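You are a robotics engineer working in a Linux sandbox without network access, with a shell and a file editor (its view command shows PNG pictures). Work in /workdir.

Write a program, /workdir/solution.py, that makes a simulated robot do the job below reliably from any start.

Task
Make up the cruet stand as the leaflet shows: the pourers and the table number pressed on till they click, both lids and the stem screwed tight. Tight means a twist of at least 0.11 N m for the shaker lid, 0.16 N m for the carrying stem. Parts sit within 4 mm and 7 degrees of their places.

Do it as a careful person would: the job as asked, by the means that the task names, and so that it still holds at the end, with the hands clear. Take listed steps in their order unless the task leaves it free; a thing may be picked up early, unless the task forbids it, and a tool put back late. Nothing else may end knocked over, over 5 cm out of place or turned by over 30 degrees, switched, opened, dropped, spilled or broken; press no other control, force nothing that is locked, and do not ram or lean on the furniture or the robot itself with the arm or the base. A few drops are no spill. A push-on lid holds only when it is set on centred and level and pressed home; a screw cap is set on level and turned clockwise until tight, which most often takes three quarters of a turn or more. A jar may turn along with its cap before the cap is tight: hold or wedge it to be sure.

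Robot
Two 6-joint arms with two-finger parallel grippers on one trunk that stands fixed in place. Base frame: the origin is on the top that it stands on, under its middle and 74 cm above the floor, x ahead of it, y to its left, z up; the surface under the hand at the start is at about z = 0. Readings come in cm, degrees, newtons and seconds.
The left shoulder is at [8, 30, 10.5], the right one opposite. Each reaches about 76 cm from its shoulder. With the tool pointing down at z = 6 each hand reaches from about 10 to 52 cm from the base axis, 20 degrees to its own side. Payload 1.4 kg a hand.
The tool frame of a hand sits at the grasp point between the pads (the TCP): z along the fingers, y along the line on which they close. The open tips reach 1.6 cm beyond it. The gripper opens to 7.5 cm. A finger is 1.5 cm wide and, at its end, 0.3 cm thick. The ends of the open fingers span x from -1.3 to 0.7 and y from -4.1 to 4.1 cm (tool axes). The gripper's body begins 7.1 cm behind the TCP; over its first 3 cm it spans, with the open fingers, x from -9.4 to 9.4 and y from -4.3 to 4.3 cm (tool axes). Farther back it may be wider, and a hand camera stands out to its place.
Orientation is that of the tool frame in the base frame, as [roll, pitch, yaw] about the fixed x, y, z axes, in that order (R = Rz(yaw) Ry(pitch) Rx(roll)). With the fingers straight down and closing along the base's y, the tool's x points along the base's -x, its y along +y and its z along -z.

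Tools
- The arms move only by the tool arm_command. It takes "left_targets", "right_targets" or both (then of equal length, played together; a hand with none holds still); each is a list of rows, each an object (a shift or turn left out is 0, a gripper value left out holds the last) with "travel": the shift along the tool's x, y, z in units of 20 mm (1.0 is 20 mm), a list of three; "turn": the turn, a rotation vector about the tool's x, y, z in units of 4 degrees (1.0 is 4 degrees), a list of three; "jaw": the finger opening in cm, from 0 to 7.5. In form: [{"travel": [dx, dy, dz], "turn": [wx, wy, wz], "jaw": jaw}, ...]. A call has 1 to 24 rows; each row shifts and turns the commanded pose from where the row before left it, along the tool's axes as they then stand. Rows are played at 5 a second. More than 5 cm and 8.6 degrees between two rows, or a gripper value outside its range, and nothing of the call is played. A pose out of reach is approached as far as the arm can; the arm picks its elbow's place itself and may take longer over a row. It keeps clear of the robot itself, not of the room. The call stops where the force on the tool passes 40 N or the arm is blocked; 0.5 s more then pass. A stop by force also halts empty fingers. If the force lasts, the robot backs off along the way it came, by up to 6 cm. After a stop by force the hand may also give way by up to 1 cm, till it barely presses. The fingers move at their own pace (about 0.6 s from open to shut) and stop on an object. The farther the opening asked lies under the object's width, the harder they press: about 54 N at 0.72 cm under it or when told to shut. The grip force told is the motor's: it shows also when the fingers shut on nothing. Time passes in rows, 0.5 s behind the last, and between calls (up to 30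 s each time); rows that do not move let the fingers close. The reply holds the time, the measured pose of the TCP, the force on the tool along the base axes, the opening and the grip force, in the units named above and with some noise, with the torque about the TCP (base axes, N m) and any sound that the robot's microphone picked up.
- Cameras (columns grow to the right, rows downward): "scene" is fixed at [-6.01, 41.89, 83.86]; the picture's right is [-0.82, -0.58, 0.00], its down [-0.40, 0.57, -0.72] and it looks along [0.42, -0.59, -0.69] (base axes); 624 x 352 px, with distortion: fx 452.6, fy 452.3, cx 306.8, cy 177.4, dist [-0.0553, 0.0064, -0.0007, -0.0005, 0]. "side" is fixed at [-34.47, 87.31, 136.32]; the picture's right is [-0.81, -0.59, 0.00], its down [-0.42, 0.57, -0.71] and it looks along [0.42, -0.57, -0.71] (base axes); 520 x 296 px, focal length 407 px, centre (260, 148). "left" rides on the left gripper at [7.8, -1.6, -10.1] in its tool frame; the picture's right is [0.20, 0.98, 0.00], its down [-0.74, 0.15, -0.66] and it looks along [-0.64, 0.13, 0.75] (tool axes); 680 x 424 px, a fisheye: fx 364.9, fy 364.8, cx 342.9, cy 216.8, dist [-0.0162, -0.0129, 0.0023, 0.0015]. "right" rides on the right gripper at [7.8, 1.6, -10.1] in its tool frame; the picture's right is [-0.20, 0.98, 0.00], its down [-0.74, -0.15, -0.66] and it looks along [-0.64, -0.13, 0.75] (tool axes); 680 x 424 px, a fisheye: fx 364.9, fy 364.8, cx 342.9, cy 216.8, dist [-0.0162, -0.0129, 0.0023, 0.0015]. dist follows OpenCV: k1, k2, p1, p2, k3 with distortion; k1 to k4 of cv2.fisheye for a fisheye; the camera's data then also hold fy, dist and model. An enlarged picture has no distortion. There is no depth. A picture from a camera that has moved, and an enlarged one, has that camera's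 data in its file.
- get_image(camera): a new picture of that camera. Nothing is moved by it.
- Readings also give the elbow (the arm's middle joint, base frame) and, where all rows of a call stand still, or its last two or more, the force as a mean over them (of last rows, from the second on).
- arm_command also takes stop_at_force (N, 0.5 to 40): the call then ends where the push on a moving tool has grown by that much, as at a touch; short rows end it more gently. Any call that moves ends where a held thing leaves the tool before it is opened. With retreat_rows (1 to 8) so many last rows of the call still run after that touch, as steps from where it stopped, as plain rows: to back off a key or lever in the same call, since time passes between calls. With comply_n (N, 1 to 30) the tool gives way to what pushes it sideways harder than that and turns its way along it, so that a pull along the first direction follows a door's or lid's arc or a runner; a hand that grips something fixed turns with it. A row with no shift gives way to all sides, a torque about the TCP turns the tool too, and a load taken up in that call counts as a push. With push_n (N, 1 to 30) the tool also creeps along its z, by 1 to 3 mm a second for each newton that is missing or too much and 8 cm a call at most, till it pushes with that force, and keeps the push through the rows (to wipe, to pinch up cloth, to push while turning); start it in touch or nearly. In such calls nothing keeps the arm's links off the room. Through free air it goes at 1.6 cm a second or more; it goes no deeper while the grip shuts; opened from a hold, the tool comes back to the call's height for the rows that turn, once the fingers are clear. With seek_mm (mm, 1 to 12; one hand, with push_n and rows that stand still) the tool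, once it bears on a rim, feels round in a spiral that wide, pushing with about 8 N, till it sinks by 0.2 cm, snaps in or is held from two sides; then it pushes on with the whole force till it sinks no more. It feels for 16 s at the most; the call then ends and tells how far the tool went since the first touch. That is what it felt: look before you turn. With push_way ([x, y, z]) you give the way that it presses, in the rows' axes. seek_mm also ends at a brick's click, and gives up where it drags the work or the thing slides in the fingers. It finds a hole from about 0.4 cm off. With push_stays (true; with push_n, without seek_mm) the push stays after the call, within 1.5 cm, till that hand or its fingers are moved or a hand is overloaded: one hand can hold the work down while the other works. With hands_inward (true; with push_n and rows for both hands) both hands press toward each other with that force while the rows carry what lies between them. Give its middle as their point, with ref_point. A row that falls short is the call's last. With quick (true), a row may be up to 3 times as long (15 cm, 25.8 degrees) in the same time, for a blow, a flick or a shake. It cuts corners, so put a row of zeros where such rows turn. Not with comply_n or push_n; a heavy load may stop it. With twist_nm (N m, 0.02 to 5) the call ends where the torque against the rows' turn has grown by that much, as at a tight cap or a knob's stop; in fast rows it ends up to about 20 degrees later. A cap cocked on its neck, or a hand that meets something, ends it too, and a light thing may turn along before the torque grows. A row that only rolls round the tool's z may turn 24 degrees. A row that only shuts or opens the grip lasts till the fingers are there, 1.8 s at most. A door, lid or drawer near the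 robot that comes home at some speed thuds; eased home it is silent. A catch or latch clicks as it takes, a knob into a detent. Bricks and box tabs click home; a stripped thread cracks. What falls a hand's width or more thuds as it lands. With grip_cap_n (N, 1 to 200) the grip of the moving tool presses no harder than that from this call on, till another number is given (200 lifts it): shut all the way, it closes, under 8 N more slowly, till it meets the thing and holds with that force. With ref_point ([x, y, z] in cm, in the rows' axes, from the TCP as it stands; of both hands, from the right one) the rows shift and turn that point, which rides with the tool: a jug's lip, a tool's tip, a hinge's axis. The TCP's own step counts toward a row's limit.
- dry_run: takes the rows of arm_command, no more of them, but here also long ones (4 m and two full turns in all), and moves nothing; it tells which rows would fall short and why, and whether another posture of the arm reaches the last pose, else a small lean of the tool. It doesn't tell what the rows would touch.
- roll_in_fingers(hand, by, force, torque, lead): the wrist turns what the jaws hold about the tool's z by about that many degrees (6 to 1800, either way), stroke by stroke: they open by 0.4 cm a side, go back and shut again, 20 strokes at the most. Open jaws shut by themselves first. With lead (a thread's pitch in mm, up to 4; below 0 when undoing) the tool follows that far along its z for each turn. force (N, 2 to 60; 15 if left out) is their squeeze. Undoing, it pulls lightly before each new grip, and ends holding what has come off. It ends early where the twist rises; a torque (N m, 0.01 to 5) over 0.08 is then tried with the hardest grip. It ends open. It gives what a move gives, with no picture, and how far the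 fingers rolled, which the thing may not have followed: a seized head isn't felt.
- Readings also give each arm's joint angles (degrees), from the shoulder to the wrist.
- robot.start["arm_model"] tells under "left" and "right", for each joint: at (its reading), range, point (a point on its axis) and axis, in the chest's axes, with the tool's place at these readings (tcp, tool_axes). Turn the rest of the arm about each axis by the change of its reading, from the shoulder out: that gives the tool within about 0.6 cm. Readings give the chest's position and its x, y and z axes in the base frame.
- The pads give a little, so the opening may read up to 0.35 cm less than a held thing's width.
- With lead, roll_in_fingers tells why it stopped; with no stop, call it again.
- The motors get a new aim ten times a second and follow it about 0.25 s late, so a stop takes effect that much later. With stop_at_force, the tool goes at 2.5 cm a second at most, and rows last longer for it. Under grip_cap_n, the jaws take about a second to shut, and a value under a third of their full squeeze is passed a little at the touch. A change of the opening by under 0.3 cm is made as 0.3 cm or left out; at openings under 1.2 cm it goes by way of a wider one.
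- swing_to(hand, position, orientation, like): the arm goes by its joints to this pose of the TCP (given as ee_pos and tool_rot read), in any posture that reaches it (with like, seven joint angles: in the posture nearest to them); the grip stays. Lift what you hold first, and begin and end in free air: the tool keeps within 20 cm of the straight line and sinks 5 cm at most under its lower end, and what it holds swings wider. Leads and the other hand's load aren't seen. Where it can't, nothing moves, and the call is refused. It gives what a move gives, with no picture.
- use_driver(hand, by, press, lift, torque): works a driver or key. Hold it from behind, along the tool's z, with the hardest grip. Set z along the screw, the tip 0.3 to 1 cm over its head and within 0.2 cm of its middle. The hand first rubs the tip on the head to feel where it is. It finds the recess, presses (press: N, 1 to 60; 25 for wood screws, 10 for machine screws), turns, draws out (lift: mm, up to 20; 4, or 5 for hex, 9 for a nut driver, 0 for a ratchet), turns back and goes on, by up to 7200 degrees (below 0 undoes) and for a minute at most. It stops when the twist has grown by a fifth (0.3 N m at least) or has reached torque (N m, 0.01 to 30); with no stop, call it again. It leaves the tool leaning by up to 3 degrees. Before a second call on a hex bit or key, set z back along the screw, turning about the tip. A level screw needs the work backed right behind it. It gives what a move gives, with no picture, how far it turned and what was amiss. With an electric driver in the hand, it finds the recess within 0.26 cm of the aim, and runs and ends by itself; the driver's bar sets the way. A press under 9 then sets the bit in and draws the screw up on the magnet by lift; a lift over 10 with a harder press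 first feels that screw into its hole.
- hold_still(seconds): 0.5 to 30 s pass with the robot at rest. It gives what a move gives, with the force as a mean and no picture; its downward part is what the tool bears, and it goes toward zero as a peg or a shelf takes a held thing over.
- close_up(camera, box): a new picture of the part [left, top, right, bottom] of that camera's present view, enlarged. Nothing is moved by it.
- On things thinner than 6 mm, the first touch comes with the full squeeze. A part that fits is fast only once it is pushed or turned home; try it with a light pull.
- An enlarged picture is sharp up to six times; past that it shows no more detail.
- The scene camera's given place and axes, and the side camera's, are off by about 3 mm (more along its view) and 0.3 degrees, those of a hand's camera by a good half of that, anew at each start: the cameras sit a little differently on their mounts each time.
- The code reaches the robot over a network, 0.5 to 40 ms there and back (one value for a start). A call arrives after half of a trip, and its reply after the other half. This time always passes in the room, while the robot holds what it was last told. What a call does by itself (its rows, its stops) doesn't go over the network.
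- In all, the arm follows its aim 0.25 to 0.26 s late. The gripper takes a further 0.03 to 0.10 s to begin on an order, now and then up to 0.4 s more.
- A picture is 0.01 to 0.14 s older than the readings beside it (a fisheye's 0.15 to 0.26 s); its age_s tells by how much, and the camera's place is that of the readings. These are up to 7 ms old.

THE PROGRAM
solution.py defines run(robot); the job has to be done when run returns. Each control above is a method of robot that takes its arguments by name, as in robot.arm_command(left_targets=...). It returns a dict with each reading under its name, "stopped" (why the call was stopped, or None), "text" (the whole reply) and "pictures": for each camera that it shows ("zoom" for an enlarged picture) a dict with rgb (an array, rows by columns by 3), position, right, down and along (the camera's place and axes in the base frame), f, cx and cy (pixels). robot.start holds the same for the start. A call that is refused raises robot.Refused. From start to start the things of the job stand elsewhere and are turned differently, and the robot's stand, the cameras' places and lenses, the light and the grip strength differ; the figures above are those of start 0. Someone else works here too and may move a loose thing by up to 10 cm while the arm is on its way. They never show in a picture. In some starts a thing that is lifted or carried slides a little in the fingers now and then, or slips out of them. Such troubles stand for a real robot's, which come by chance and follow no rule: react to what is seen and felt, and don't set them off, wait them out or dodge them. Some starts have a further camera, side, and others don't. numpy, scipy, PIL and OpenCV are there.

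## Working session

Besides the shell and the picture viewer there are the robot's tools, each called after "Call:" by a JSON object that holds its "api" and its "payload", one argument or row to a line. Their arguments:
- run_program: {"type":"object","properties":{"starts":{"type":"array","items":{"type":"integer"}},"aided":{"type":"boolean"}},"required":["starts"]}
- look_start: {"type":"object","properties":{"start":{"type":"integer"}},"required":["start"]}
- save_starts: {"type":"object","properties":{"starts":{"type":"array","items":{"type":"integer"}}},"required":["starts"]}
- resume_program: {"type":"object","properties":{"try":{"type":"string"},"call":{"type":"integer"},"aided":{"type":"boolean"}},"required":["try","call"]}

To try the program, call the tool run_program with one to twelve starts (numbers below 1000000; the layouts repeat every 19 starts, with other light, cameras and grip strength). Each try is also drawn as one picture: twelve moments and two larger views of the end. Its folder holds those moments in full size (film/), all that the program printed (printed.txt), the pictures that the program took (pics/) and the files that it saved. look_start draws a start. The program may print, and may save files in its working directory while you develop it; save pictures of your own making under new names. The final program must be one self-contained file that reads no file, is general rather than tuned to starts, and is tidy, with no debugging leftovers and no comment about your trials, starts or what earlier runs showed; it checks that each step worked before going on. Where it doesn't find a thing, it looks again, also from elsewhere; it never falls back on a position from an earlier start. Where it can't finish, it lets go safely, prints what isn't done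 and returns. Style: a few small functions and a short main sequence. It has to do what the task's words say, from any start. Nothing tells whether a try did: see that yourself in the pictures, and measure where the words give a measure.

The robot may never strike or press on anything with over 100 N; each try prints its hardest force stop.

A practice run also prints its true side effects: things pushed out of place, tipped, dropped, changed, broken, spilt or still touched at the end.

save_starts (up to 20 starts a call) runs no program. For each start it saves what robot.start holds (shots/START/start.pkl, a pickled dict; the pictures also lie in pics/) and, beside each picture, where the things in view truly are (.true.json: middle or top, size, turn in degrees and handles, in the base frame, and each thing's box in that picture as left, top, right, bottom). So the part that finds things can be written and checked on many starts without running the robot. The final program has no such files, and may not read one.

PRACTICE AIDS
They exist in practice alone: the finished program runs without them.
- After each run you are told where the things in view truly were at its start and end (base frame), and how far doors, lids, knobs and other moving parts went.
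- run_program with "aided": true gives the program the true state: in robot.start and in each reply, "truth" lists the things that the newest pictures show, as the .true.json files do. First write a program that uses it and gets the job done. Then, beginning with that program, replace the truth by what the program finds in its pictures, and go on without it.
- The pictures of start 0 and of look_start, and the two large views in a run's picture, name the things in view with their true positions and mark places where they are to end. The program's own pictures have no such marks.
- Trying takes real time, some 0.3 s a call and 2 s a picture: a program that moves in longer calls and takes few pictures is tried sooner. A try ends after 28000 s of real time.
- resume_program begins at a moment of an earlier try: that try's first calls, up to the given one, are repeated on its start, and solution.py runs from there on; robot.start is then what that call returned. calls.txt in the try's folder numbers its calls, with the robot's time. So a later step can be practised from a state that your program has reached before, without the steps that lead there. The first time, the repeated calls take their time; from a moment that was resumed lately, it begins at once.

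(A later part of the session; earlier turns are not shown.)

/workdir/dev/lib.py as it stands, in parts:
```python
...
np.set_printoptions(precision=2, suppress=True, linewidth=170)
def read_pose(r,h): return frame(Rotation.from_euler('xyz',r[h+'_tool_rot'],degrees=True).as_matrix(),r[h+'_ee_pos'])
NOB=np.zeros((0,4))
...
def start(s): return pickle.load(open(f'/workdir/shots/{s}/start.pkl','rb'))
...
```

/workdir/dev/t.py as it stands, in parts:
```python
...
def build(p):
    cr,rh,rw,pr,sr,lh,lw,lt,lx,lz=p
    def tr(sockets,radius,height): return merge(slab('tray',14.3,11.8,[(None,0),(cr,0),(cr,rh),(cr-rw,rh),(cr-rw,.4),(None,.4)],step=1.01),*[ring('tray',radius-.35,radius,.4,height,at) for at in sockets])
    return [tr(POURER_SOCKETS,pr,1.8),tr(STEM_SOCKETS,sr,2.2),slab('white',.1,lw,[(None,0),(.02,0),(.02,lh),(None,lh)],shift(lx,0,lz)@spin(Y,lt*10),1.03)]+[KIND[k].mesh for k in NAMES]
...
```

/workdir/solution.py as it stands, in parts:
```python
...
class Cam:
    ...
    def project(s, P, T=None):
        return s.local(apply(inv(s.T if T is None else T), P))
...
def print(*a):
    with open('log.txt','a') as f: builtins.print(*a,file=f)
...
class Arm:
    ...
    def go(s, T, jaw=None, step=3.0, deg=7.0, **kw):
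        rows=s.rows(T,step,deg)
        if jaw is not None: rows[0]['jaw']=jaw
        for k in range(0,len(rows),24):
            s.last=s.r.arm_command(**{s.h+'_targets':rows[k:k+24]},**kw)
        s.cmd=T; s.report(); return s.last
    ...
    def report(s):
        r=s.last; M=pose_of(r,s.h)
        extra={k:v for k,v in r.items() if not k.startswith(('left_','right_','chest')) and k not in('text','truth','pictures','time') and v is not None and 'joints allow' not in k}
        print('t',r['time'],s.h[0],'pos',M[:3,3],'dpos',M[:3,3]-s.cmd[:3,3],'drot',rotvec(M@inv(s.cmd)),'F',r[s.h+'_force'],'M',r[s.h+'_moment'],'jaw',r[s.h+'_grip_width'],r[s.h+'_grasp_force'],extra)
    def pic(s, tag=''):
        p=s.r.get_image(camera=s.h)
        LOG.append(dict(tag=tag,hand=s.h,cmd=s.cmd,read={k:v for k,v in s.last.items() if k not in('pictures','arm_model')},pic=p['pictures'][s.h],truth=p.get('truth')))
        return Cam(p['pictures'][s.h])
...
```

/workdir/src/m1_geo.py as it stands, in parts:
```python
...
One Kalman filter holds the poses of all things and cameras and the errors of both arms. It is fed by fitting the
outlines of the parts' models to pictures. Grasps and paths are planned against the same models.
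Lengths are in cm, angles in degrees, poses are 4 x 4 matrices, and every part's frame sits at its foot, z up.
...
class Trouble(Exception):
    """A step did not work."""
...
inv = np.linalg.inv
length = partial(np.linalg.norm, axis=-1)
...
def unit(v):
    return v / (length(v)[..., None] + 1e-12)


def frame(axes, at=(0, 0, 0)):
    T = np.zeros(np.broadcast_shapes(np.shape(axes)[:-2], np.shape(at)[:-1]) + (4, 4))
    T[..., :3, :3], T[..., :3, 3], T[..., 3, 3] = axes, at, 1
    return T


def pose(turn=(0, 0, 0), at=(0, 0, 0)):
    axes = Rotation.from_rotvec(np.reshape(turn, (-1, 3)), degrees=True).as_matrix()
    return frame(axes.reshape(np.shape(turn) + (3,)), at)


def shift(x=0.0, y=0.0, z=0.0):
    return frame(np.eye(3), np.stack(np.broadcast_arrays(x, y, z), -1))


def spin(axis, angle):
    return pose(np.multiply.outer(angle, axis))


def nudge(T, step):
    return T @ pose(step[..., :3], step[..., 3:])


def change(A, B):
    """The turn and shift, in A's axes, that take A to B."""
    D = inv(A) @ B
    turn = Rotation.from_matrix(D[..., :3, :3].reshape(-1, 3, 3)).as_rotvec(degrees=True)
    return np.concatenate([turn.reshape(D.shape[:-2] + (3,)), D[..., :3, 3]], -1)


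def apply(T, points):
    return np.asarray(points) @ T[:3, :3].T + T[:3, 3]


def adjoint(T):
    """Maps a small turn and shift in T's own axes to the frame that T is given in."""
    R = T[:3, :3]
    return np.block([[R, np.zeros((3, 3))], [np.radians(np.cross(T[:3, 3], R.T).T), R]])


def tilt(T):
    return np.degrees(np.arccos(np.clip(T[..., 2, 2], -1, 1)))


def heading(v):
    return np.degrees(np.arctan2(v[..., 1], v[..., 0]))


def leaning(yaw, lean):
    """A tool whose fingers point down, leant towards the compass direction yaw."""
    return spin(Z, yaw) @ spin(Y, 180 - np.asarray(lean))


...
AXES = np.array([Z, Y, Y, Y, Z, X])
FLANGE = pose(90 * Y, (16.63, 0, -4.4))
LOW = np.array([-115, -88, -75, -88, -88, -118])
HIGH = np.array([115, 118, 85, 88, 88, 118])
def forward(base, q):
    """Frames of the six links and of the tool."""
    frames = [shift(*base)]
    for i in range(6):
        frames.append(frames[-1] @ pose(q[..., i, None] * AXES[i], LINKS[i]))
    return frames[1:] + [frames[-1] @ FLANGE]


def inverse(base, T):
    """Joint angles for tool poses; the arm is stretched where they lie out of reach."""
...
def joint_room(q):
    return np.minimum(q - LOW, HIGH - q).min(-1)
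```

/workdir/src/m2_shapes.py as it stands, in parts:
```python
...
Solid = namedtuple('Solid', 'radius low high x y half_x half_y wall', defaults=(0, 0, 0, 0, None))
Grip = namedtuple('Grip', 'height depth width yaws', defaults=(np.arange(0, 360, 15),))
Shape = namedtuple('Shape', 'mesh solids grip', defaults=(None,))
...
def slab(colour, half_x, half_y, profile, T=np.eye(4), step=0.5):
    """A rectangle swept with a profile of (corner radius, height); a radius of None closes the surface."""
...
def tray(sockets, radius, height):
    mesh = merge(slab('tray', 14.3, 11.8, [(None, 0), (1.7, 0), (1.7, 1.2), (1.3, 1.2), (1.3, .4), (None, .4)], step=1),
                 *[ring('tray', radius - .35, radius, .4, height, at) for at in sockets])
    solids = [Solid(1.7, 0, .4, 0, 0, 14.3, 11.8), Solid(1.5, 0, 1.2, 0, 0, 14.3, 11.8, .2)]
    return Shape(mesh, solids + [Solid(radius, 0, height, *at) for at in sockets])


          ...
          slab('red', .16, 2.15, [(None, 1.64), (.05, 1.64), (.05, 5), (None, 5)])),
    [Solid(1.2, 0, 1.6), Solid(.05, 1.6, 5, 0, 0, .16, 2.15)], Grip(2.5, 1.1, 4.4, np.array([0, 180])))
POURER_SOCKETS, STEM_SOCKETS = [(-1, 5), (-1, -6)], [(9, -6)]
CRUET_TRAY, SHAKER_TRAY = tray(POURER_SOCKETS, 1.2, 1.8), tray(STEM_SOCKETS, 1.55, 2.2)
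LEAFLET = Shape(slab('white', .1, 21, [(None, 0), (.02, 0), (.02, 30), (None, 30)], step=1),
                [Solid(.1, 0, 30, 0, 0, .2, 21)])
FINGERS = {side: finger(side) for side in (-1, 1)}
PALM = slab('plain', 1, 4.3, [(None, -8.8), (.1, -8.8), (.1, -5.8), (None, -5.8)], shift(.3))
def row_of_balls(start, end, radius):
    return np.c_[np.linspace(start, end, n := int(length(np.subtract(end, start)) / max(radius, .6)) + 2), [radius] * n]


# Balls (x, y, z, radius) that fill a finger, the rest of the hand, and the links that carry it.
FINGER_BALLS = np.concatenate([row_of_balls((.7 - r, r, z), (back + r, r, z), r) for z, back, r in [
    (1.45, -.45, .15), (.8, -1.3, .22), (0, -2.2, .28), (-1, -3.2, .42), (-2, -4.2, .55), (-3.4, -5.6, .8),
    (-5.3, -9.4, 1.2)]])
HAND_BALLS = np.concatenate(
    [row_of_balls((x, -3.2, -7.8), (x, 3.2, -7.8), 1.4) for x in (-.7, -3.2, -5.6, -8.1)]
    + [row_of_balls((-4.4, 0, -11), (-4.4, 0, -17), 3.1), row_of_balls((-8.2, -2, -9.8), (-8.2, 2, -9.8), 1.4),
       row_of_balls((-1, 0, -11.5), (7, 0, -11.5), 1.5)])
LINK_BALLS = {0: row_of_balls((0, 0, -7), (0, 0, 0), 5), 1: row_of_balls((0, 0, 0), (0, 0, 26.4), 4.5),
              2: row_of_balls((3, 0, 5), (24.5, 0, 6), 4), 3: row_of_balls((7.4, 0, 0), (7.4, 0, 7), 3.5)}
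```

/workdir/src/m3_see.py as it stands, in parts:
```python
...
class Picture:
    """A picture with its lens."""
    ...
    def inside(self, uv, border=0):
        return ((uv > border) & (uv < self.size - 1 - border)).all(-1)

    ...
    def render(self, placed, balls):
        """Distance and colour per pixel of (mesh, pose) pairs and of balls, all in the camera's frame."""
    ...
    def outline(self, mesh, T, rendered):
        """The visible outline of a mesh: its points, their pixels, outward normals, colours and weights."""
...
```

View /workdir/pics/a.png

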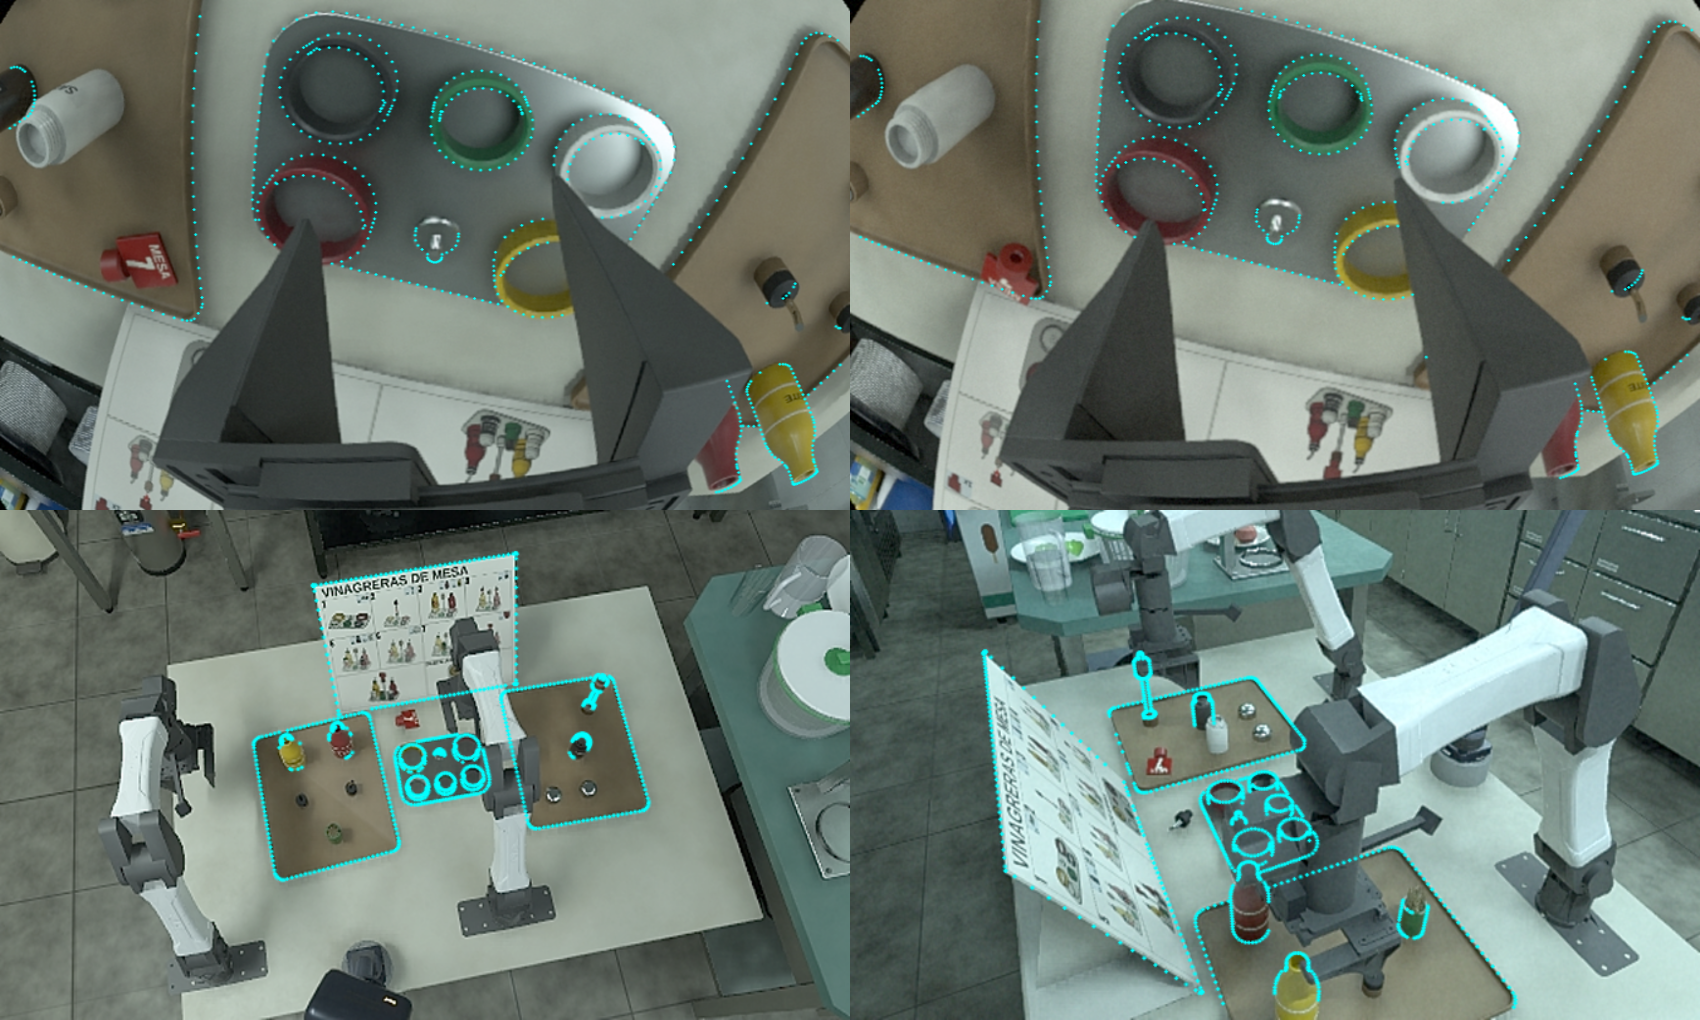

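```bash
cd /workdir/src; python - <<'E'
s=open('m2_shapes.py').read()
s=s.replace("(1.7, 1.2), (1.3, 1.2)","(1.7, .95), (1.3, .95)").replace("Solid(1.5, 0, 1.2, 0, 0","Solid(1.5, 0, 1, 0, 0")
s=s.replace("""slab('white', .1, 21, [(None, 0), (.02, 0), (.02, 30), (None, 30)], step=1),
                [Solid(.1, 0, 30, 0, 0, .2, 21)])""","""slab('white', .1, 21.1, [(None, 0), (.02, 0), (.02, 30.5), (None, 30.5)], step=1),
                [Solid(.1, 0, 30.5, 0, 0, .2, 21)])
LEAFLET_LEAN = 29""")
s=s.replace("tray(STEM_SOCKETS, 1.55, 2.2)","tray(STEM_SOCKETS, 1.5, 2.2)").replace("Grip(2.5, 1.1, 4.4","Grip(2.3, 1.15, 4.4")
s=s.replace("FINGERS = {side: finger(side) for side in (-1, 1)}","FINGERS = {side: Shape(finger(side), []) for side in (-1, 1)}")
s=s.replace("Solid(1.5, 0, 1, 0, 0, 14.3, 11.8, .2)]","Solid(1.5, 0, 1, 0, 0, 14.3, 11.8, .2)]")
a=s.index("FINGER_BALLS ="); b=s.index("HAND_BALLS =")
s=s[:a]+'''FINGER_BALLS = np.concatenate([row_of_balls((.7 - r, r, z), (back + r, r, z), r) for z, back, r in [
    (1.43, -.6, .15), (.8, -1.3, .21), (0, -2, .27), (-1, -2.7, .36), (-2, -3.8, .55), (-3.4, -5.6, .8),
    (-5.4, -9.4, 1.3)]])
'''+s[b:]
open('m2_shapes.py','w').write(s)
s=open('m1_geo.py').read()
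s=s.replace("[-115, -88, -75,","[-115, -88, -62,")
open('m1_geo.py','w').write(s)
E
cat > m4_world.py <<'E'
# ---------------------------------------------------------------- what is known of the room

class Belief:
    """A Kalman filter over the errors of all bodies."""

    def __init__(self):
        self.cov, self.bodies = np.zeros((0, 0)), []

    def add(self, body, spread):
        slot = slice(len(self.cov), len(self.cov) + len(spread))
        self.cov = np.pad(self.cov, (0, len(spread)))
        self.cov[slot, slot] = np.diag(np.square(spread))
        self.bodies.append(body)
        return slot

    def whiten(self, rows, noise):
        """The root of a measurement's covariance, and the gain from the whitened measurement to the errors."""
        root = np.linalg.cholesky(rows @ self.cov @ rows.T + np.diag(np.square(noise)))
        return root, np.linalg.solve(root, rows @ self.cov).T

    def update(self, gain, u, share):
        self.cov -= gain @ share @ gain.T
        step = gain @ u
        for body in self.bodies:
            body.correct(step[body.slot])

    def transform(self, slot, rows):
        self.cov[slot] = rows @ self.cov
        self.cov[:, slot] = self.cov @ rows.T


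def spread(turn, at):
    return np.r_[np.ones(3) * turn, np.ones(3) * at]


class Body:
    """Something rigid whose pose on its parent is estimated."""

    def __init__(self, parent, local, doubt, shape=None, name=''):
        self.parent, self.local, self.shape, self.name = parent, local, shape, name
        self.belief = parent.belief if parent else Belief()
        self.slot = self.belief.add(self, doubt)

    @property
    def T(self):
        return self.parent.T @ self.local if self.parent else self.local

    def correct(self, step):
        self.local = nudge(self.local, step)

    def motion(self):
        """How the errors turn and shift this body in the room."""
        rows = self.parent.motion() if self.parent else np.zeros((6, len(self.belief.cov)))
        rows[:, self.slot] += adjoint(self.T)
        return rows

    def error(self, other):
        """How the errors turn and shift this body, in its own axes, against another."""
        return adjoint(inv(self.T)) @ (self.motion() - other.motion())

    def doubt(self, other):
        rows = self.error(other)
        return rows @ self.belief.cov @ rows.T

    def loosen(self, turn, at):
        self.belief.cov[self.slot, self.slot] += np.diag(spread(turn, at) ** 2)

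    def attach(self, parent):
        self.belief.transform(self.slot, self.error(parent))
        self.parent, self.local = parent, inv(parent.T) @ self.T

    def put(self, parent, local, turn, at):
        """Forget what was known of this body and start again from a pose."""
        self.belief.transform(self.slot, np.zeros((6, len(self.belief.cov))))
        self.parent, self.local = parent, local
        self.loosen(turn, at)

    def constrain(self, other, misfit, noise):
        """Take in that misfit(pose on the other body) is about zero."""
        T = inv(other.T) @ self.T
        slope = np.array([misfit(nudge(T, step)) - misfit(T) for step in np.eye(6) / 1e3]).T * 1e3
        root, gain = self.belief.whiten(slope @ self.error(other), noise)
        self.belief.update(gain, np.linalg.solve(root, -misfit(T)), np.eye(len(root)))

    def distance(self, points):
        """From points to this body's solids; under zero within them."""
        P, nearest = apply(inv(self.T), points), np.full(len(points), 99.0)
        corners = self.shape.mesh.quads[::7, 0]
        near = ((P > corners.min(0) - 9) & (P < corners.max(0) + 9)).all(1)
        P = P[near]
        for s in self.shape.solids:
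            x, y = np.abs(P[:, 0] - s.x) - s.half_x, np.abs(P[:, 1] - s.y) - s.half_y
            flat = outside(x, y) - s.radius
            flat = np.abs(flat) - s.wall if s.wall else flat
            nearest[near] = np.minimum(nearest[near], outside(flat, np.maximum(s.low - P[:, 2], P[:, 2] - s.high)))
        return nearest


def outside(a, b):
    return np.hypot(np.maximum(a, 0), np.maximum(b, 0)) + np.minimum(np.maximum(a, b), 0)


def read_pose(reply, hand):
    return frame(Rotation.from_euler('xyz', reply[hand + '_tool_rot'], degrees=True).as_matrix(), reply[hand + '_ee_pos'])


class Arm(Body):
    """An arm whose joints differ from their readings by an offset, a slope, their play and a slow drift."""
    PLAY = np.array([.22, .22, .22, .22, .22, .42])
    DRIFT = .4

    def __init__(self, robot, table, name):
        super().__init__(table, None, np.repeat([2, .6, .08, self.DRIFT], 6), name=name)
        self.robot, self.errors = robot, np.r_[np.zeros(12), self.PLAY, np.zeros(6)]
        self.base = np.r_[robot.start['arm_model'][name]['point'][0][:2], robot.start['chest position'][2]]
        self.fingers = {side: Body(self, np.eye(4), spread(.1, .02), shape) for side, shape in FINGERS.items()}
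        self.read, self.lag = inverse(self.base, read_pose(robot.start, name)), np.zeros(6)
        self.held = None
        self.sense(robot.start)
        self.mount = inv(self.given) @ Picture(robot.start['pictures'][name]).given
        self.camera = Body(self, self.mount, spread(.17, (.13, .13, .22)), name=name)

    def terms(self, read, lag):
        return np.hstack([np.eye(6), np.diag((read - [0, 30, -10, 55, 0, 0]) / 40), np.diag(lag), np.eye(6)])

    @property
    def q(self):
        return self.read + self.terms(self.read, self.lag) @ self.errors

    @property
    def T(self):
        return forward(self.base, self.q)[-1]

    def correct(self, step):
        self.errors += step

    def motion(self):
        joints = np.array([adjoint(T)[:, :3] @ axis for T, axis in zip(forward(self.base, self.q), AXES)]).T
        rows = np.zeros((6, len(self.belief.cov)))
        rows[:, self.slot] = joints @ self.terms(self.read, self.lag)
        return rows

    def drift(self, travel):
        keep, slot = np.exp(-travel / 50), slice(self.slot.stop - 6, self.slot.stop)
        self.errors[-6:] *= keep
        self.belief.transform(slot, np.eye(len(self.belief.cov))[slot] * keep)
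        self.belief.cov[slot, slot] += np.eye(6) * self.DRIFT ** 2 * (1 - keep ** 2)

    def sense(self, reply, corners=()):
        """Take in the readings after a move that went by these joint readings."""
        self.reply, self.given, self.jaw = reply, read_pose(reply, self.name), reply[self.name + '_grip_width']
        travel = 0
        for read in [*corners, inverse(self.base, self.given)]:
            self.lag = np.clip(self.lag - (read - self.read) / self.PLAY, -1, 1)
            travel, self.read = travel + length(read - self.read), read
        self.drift(travel)
        for side, finger in self.fingers.items():
            finger.local = shift(y=side * self.jaw / 2)

    def reading_for(self, q, lag):
        return q - self.terms(q - self.errors[:6], lag) @ self.errors

    def play(self, poses, corners=(), **options):
        """Move the tool through poses, given as they would be read."""
        steps = change(np.concatenate([[self.given], poses[:-1]]), poses)
        rows = [dict(travel=list(step[3:] / 2), turn=list(step[:3] / 4)) for step in steps]
        for first in range(0, len(rows), 24):
            reply = self.robot.arm_command(**{self.name + '_targets': rows[first:first + 24]}, **options)
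            if reply['stopped']:
                corners = ()
                break
        self.sense(reply, corners)
        return reply

    def follow(self, corners, pace=2.5):
        """Move by the joints through true joint angles."""
        ways = np.diff([self.q, *corners], axis=0)
        reads = [self.reading_for(q, -np.clip(way / self.PLAY, -1, 1)) for q, way in zip(corners, ways)]
        poses = []
        for a, b in zip([self.read] + reads, reads):
            fine = forward(self.base, np.linspace(a, b, 9))[-1]
            steps = change(fine[:-1], fine[1:])
            count = int(12 * max(length(steps[:, 3:]).max() / pace, length(steps[:, :3]).max() / 7.5)) + 2
            eased = (1 - np.cos(np.linspace(0, np.pi, count + 1)[1:, None])) / 2
            poses += list(forward(self.base, a + eased * (b - a))[-1])
        reply = self.play(np.array(poses + poses[-1:]), reads[:-1])
        if reply['stopped']:
            raise Trouble(f"the {self.name} arm was stopped: {reply['stopped']}")

    def line(self, goal, pace=.6, turn=5, pivot=None, rest=1, **options):
        """Move the tool, or a point that rides with it, straight to a true pose."""
        offset = inv(self.T) @ (self.T if pivot is None else pivot)
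        step = change(self.T @ offset, goal @ offset)
        count = int(max(length(step[3:]) / pace, length(step[:3]) / turn)) + 1
        shares = np.r_[np.arange(1, count + 1) / count, np.ones(rest)]
        q = inverse(self.base, nudge(self.T @ offset, shares[:, None] * step) @ inv(offset))
        reads = [self.reading_for(a, np.clip(self.lag - (a - self.q) / self.PLAY, -1, 1)) for a in q]
        return self.play(forward(self.base, np.array(reads))[-1], **options)

    def settle(self, goal, way):
        """Come to a pose with every joint turning as it will when the tool goes on in that way, so that no play is left."""
        q = inverse(self.base, goal)
        back = inverse(self.base, shift(*-way) @ goal) - q
        self.follow([q + np.where(back < -.15, np.minimum(back, -.9), np.maximum(back, .9)), q], pace=.8)

    def grip(self, jaw, force=200):
        rows = [dict(jaw=float(jaw)), {}, {}]
        self.sense(self.robot.arm_command(**{self.name + '_targets': rows}, grip_cap_n=force))

    def balls(self, q, jaw, fingers=True):
        """Balls (x, y, z, radius) that fill the hand, what it holds, and the links, at these joint angles."""
        hand = [(FINGER_BALLS + [0, jaw / 2, 0, 0]) * [1, side, 1, 1] for side in (-1, 1) if fingers]
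        hand += [[[*self.mount[:3, 3] - 1.3 * self.mount[:3, 2], 2]], HAND_BALLS]
        if self.held and fingers:
            skin = self.held.shape.mesh.quads[:, 0]
            hand.append(np.pad(apply(self.held.local, skin[::len(skin) // 90 | 1]), ((0, 0), (0, 1))))
        frames = forward(self.base, q)
        groups = [(frames[-1], np.concatenate(hand))] + [(frames[i], balls) for i, balls in LINK_BALLS.items()]
        placed = [balls[:, :3] @ np.swapaxes(T[..., :3, :3], -1, -2) + T[..., None, :3, 3] for T, balls in groups]
        centres, radii = np.concatenate(placed, -2), np.concatenate([balls[:, 3:] for _, balls in groups])
        return np.concatenate([centres, np.broadcast_to(radii, centres.shape[:-1] + (1,))], -1)


class Room:
    """The robot, its cameras and the things on the table."""

    def __init__(self, robot):
        self.robot, self.things = robot, []
        self.table = Body(None, np.eye(4), np.zeros(6))
        self.arms = [Arm(robot, self.table, name) for name in ('left', 'right')]
        self.fixed = [Body(self.table, Picture(data).given, spread(.3, (.3, .3, .5)), name=name)
                      for name, data in robot.start['pictures'].items() if name in ('scene', 'side')]
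        self.lenses = {name: Picture(data) for name, data in robot.start['pictures'].items()}

    def other(self, arm):
        return self.arms[arm is self.arms[0]]

    def view(self, camera, picture):
        """The estimated pose from which a picture was taken."""
        if camera in self.fixed:
            return camera.T @ inv(self.lenses[camera.name].given) @ picture.given
        return camera.T @ inv(camera.parent.given @ camera.parent.mount) @ picture.given

    def snap(self, camera, at=None, half=8):
        """A new picture; enlarged, if a point is given, to about half cm round it. None if that is not in view."""
        if at is None:
            return Picture(self.robot.get_image(camera=camera.name)['pictures'][camera.name])
        lens, Q = self.lenses[camera.name], apply(inv(camera.T), at)
        uv, reach = lens.project(Q), max(half * lens.focal[0] / length(Q), 24)
        if Q[2] < 0 or not lens.inside(uv, 10):
            return None
        box = np.clip([uv - reach, uv + reach], 0, lens.size).astype(int).ravel().tolist()
        return Picture(self.robot.close_up(camera=camera.name, box=box)['pictures']['zoom'])

    def stage(self, camera, picture):
        """The bodies in a picture with their meshes and poses, and what else hides them, in the camera's frame."""
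        back, bodies = inv(self.view(camera, picture)), []
        for body in self.things + [finger for arm in self.arms for finger in arm.fingers.values()]:
            Q = apply(back @ body.T, body.shape.mesh.quads[::11, 0])
            if np.any((Q[:, 2] > 1) & picture.inside(picture.project(Q), -20)):
                bodies.append(body)
        balls = np.concatenate([arm.balls(arm.q, 0, False) for arm in self.arms if arm is not camera.parent])
        return (bodies, [(body.shape.mesh, back @ body.T) for body in bodies],
                [(PALM, back @ arm.T) for arm in self.arms], np.c_[apply(back, balls[:, :3]), balls[:, 3]])

    def look(self, camera, at=None, half=8, picture=None):
        """Correct the belief by a picture. Gives, for each body that should be well in view, how much of it was found."""
        picture = picture or self.snap(camera, at, half)
        bodies, placed, others, balls = self.stage(camera, picture) if picture else [[]] * 4
        if not bodies:
            return {}
        rows = np.concatenate([np.pad(body.error(camera), ((0, 1), (0, 0))) for body in bodies])
        noise = np.concatenate([np.r_[spread(.15, .02 + .0004 * length(T[:3, 3])),
                                      .4 + .015 * picture.focal[0] / length(T[:3, 3])] for _, T in placed])
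        root, gain = camera.belief.whiten(rows, noise)
        u, told, found, seen = fit(picture, placed, others, balls, root)
        camera.belief.update(gain, u, np.eye(len(u)) - inv(np.eye(len(u)) + told))
        DBG.looked(self, camera, picture, bodies, found, seen, u)  # dbg
        return {body: share for body, share, amount in zip(bodies, found, seen) if amount > 10}


E
cat > m5_plan.py <<'E'
# ---------------------------------------------------------------- planning

def gaps(room, arm, q, jaw, ignore=(), graded=False, alone=False):
    """The room left, at each row of joint angles, to the table, each thing, the other arm and the arm itself.
    Graded, it is counted in units of the error to be expected, which grows away from the fingertips."""
    balls = arm.balls(q, jaw)
    points, radii = balls[..., :3].reshape(-1, 3), balls[..., 3].ravel()
    tip = forward(arm.base, q[0])[-1] @ shift(z=1.6)
    scale = np.minimum(.2 + .06 * length(balls[0, :, :3] - tip[:3, 3]), 1.4) if graded else 1
    found = [np.where(radii < 4.4, points[:, 2], 99)]
    found += [thing.distance(points) for thing in room.things if thing is not arm.held and thing not in ignore]
    if not alone:
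        other = room.other(arm)
        theirs, apart = other.balls(other.q, other.jaw)[::2], np.full(len(points), 99.0)
        near = cdist(points, theirs[::5, :3]).min(1) < 20
        apart[near] = (cdist(points[near], theirs[:, :3]) - theirs[:, 3]).min(1) - 1
        found.append(apart)
    found = ((np.array(found) - radii).reshape(len(found), len(q), -1) / scale).min(2).T
    lens, links = balls[:, 2 * len(FINGER_BALLS), None], balls[:, -sum(map(len, LINK_BALLS.values())):-len(LINK_BALLS[3])]
    return np.c_[found, (length(links[..., :3] - lens[..., :3]) - links[..., 3] - lens[..., 3]).min(1)]


def effort(room, arm, poses, jaw, ignore=(), alone=True):
    """The cost of each run of tool poses (the last axis of runs but two): infinite if it collides or is out of reach."""
    q = inverse(arm.base, poses)
    spare = joint_room(q).min(-1)
    cost, able = np.full(spare.shape, np.inf), (spare > 4) & (np.abs(np.diff(q, axis=-2)).max((-1, -2), initial=0) < 60)
    if able.any():
        free = gaps(room, arm, q[able].reshape(-1, 6), jaw, ignore, True, alone).reshape(able.sum(), q.shape[-2], -1).min(1)
        cost[able] = np.where(free.min(1) > .4, 3 * np.exp(-free.clip(0)).sum(1) + 2 * np.exp(-spare[able] / 8), np.inf)
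    return cost


def route(room, arm, goal, jaw):
    """Corners of a free joint path to a pose, found in a random road map. What is held upright stays so."""
    rng = np.random.default_rng(0)
    ends = np.array([arm.q, inverse(arm.base, goal)])
    upright = arm.held and (tilt(forward(arm.base, ends)[-1] @ arm.held.local) < 15).all()
    at_ends, tips = gaps(room, arm, ends, jaw), forward(arm.base, ends)[-1][:, :3, 3]

    def allowed(q):
        T = forward(arm.base, q)[-1]
        gone = cdist(T[:, :3, 3], tips) + cdist(q, ends) / 8
        need = np.minimum(at_ends - .25 + .12 * gone[..., None], 2.5).min(1)
        fine = (gaps(room, arm, q, jaw) > need).all(1) & (joint_room(q) > min(3, joint_room(ends).min() - .1))
        return fine & (tilt(T @ arm.held.local) < 17) if upright else fine

    def passable(a, b):
        return allowed(np.linspace(a, b, int(length(b - a) / 2.5) + 3)).all()

    if passable(*ends):
        return ends[1:]
    nodes = ends
    for scatter in .6, 1, 1.5, 2.2:
        blend = ends[0] + np.clip(rng.uniform(-.4, 1.4, (150, 1)), 0, 1) * (ends[1] - ends[0])
        T = forward(arm.base, blend)[-1]
        T[:, :3, :3] = spin(Z, rng.normal(0, 15 * scatter, 150))[:, :3, :3] @ T[:, :3, :3]
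        T[:, :3, 3] += scatter * rng.normal([-2, 0, 7], [4, 4, 4], (150, 3))
        fresh = np.r_[inverse(arm.base, T), blend + scatter * rng.normal([0, -8, 0, -5, 0, 0], 10, (150, 6))]
        nodes = np.r_[nodes, rng.permutation(fresh[allowed(fresh)])[:60]]
        cost, tried = cdist(nodes * [1, 1, 1, .7, .5, .4], nodes * [1, 1, 1, .7, .5, .4]) + 4, set()
        for _ in range(250):
            before, path = dijkstra(cost, indices=1, return_predecessors=True)[1], [0]
            if before[0] < 0:
                break
            while path[-1] != 1:
                path.append(before[path[-1]])
            blocked = next(((a, b) for a, b in zip(path, path[1:]) if (a, b) not in tried
                            and not (passable(nodes[a], nodes[b]) and not tried.add((a, b)))), None)
            if not blocked:
                return nodes[path[1:]]
            cost[blocked] = cost[blocked[::-1]] = np.inf
    raise Trouble(f'no free way for the {arm.name} arm')


def travel(room, arm, goal):
    arm.follow(route(room, arm, goal, arm.jaw), pace=2 if arm.held else 3.5)


LEANS = np.r_[np.arange(-40, 81, 5), 90, 100, 110]


def grasps(part, leans=LEANS, T=np.eye(4)):
    """Tool poses in a part's frame, by lean and yaw. If it lies at pose T, one yaw closes the fingers level."""
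    height, depth, _, yaws = part.shape.grip
    yaws = yaws + heading(T[2]) * (len(yaws) > 2)
    return shift(z=height) @ leaning(yaws, np.reshape(leans, (-1, 1))) @ shift(-.15, 0, -depth)


def opening(part):
    return part.shape.grip.width + 1.7


def way_in(tool):
    """The direction in which a hand comes to a grasp."""
    return unit(tool[..., :3, 2] - .5 * Z)


def coming(tool, steps=(0, 1.5, 3, 5)):
    """The tool's poses on its way to a grasp."""
    return frame(np.eye(3), -way_in(tool)[..., None, :] * np.reshape(steps, (-1, 1))) @ tool[..., None, :, :]


def rising(tool, steps=(0, 2, 4.5)):
    return shift(z=np.array(steps)) @ tool[..., None, :, :]


def viewpoint(room, arm, target, worker=None, poses=()):
    """A pose from which an arm's camera sees a point, across the line of sight and out of the way of the worker."""
    yaw, lean, far = np.array(list(itertools.product(range(-150, 151, 15), (5, 20, 35), (26, 34, 42)))).T
    tools = leaning(yaw, lean)
    sight = (tools @ arm.mount)[:, :3, :3] @ unit(np.array([0, -.22, 1]))
    eyes = target - far[:, None] * sight
    tools[:, :3, 3] = eyes - (tools @ arm.mount)[:, :3, 3]
    cost = effort(room, arm, tools[:, None], 7.5, alone=bool(worker)) + far / 40
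    able = np.flatnonzero(cost < np.inf)
    if not len(able):
        raise Trouble(f'no viewpoint for the {arm.name} camera')
    q = inverse(arm.base, tools[able])
    lines = target - sight[able, None] * np.linspace(3.5, 22, 14)[:, None]
    clear = np.min([thing.distance(lines.reshape(-1, 3)) for thing in room.things], 0).reshape(len(able), -1).min(1)
    cost[able] += 3 * np.exp(-clear) + 4 * np.exp(-gaps(room, arm, q, 7.5, alone=True).min(1) / 2.5)
    if worker:
        mine = arm.balls(q, 7.5)[:, ::3]
        theirs = worker.balls(np.r_[inverse(worker.base, np.array(poses)), [worker.q]], 5)[:, ::3].reshape(-1, 4)
        apart = (cdist(mine[..., :3].reshape(-1, 3), theirs[:, :3]) - theirs[:, 3]).min(1).reshape(len(able), -1)
        hand = worker.balls(inverse(worker.base, poses[0]), 4)
        clear = (cdist(lines.reshape(-1, 3), hand[:, :3]) - hand[:, 3]).min(1).reshape(len(able), -1).min(1)
        along = sight[able] @ unit(target - (poses[0] @ worker.mount)[:3, 3])
        cost[able] += 20 * np.exp(-(apart - mine[..., 3]).min(1) / 3) + 2 * np.exp(-clear) + 3 * along ** 2
    return tools[cost.argmin()]


E
cat > dbg.py <<'E'
import builtins, pickle, time
np.set_printoptions(precision=2, suppress=True, linewidth=200)
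class DBG:
    truth = []; n = 0; keep = True; last = {}; t = 0; calls = 0; pics = []
    NAMES = {'stand': 'cruet stand base', 'oil': 'small oil cruet', 'vinegar': 'small vinegar cruet', 'salt': 'glazed salt shaker', 'pepper': 'glazed pepper shaker',
             'holder': 'toothpick holder', 'pourer': 'cruet pourer', 'lid': 'shaker lid', 'stem': 'carrying stem', 'number': 'table number', 'tray': 'cruet tray'}
    @staticmethod
    def log(*a):
        with open('log.txt', 'a') as f: builtins.print(f'[{DBG.calls}|{DBG.t:.0f}]', *a, file=f)
    @staticmethod
    def true(body):
        key = next((k for k in DBG.NAMES if body.name.split(' ')[-1] == k), None)
        c = [t for t in DBG.truth if key and t['name'] == DBG.NAMES[key] and 'size' in t]
        if not c: return None
        return min(c, key=lambda t: length(apply(body.T, [0, 0, t['size'][2] / 2]) - t['centre']))
    @staticmethod
    def err(body):
        t = DBG.true(body)
        return '' if t is None else '%s tilt %.0f/%s' % (np.round(apply(body.T, [0, 0, t['size'][2] / 2]) - t['centre'], 2), tilt(body.T), t['tilt'])
    @staticmethod
    def looked(room, camera, p, bodies, found, seen, u):
        DBG.n += 1
        DBG.log('look', DBG.n, camera.name, '|u|=%.1f' % length(u), ' '.join('%s:%.2f/%d' % (b.name.replace(' ', '_') or 'f', f, s) for b, f, s in zip(bodies, found, seen) if s > 3))
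        if DBG.keep:
            b, placed, others, balls = room.stage(camera, p)
            R = p.render(placed + others, balls)
            im = (255 * (p.rgb[:, :, ::-1] / 255) ** .7).astype(np.uint8).copy()
            for m, T in placed:
                for x in p.outline(m, T, R)[1]: cv2.circle(im, tuple(np.rint(x * 16).astype(int).tolist()), 11, (255, 255, 0), -1, cv2.LINE_AA, 4)
            cv2.imwrite('v%03d_%s.jpg' % (DBG.n, camera.name), im, [1, 88])
    @staticmethod
    def wrap(robot):
        class W:
            def __getattr__(s, k):
                f = getattr(robot, k)
                if not callable(f) or k == 'Refused': return f
                def g(**kw):
                    r = f(**kw); DBG.calls += 1
                    if r.get('truth'): DBG.truth = r['truth']
                    DBG.t = r.get('time', DBG.t)
                    if k not in ('get_image', 'close_up'):
                        extra = {a: v for a, v in r.items() if not a.startswith(('left_', 'right_', 'chest')) and a not in ('text', 'truth', 'pictures', 'time') and v is not None and 'joints allow' not in a}
                        opts = {a: v for a, v in kw.items() if not a.endswith('targets') and a != 'push_way'}
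                        if extra or set(opts) - {'grip_cap_n'}:
                            h = 'left' if 'left_targets' in kw else 'right'
                            DBG.log('  call', h[0], opts, 'pos', r.get(h + '_ee_pos'), 'F', r.get(h + '_force'), 'M', r.get(h + '_moment'), extra)
                    return r
                return g
        DBG.truth = robot.start.get('truth', [])
        return W()


E
cat > ../build.sh <<'E'
#!/bin/bash
# usage: build.sh extra.py...   (dev build)
cd /workdir/src; cat m1_geo.py dbg.py m[2-9]_*.py "$@" > ../solution.py
E
chmod +x ../build.sh
```

```text
(no output)
```

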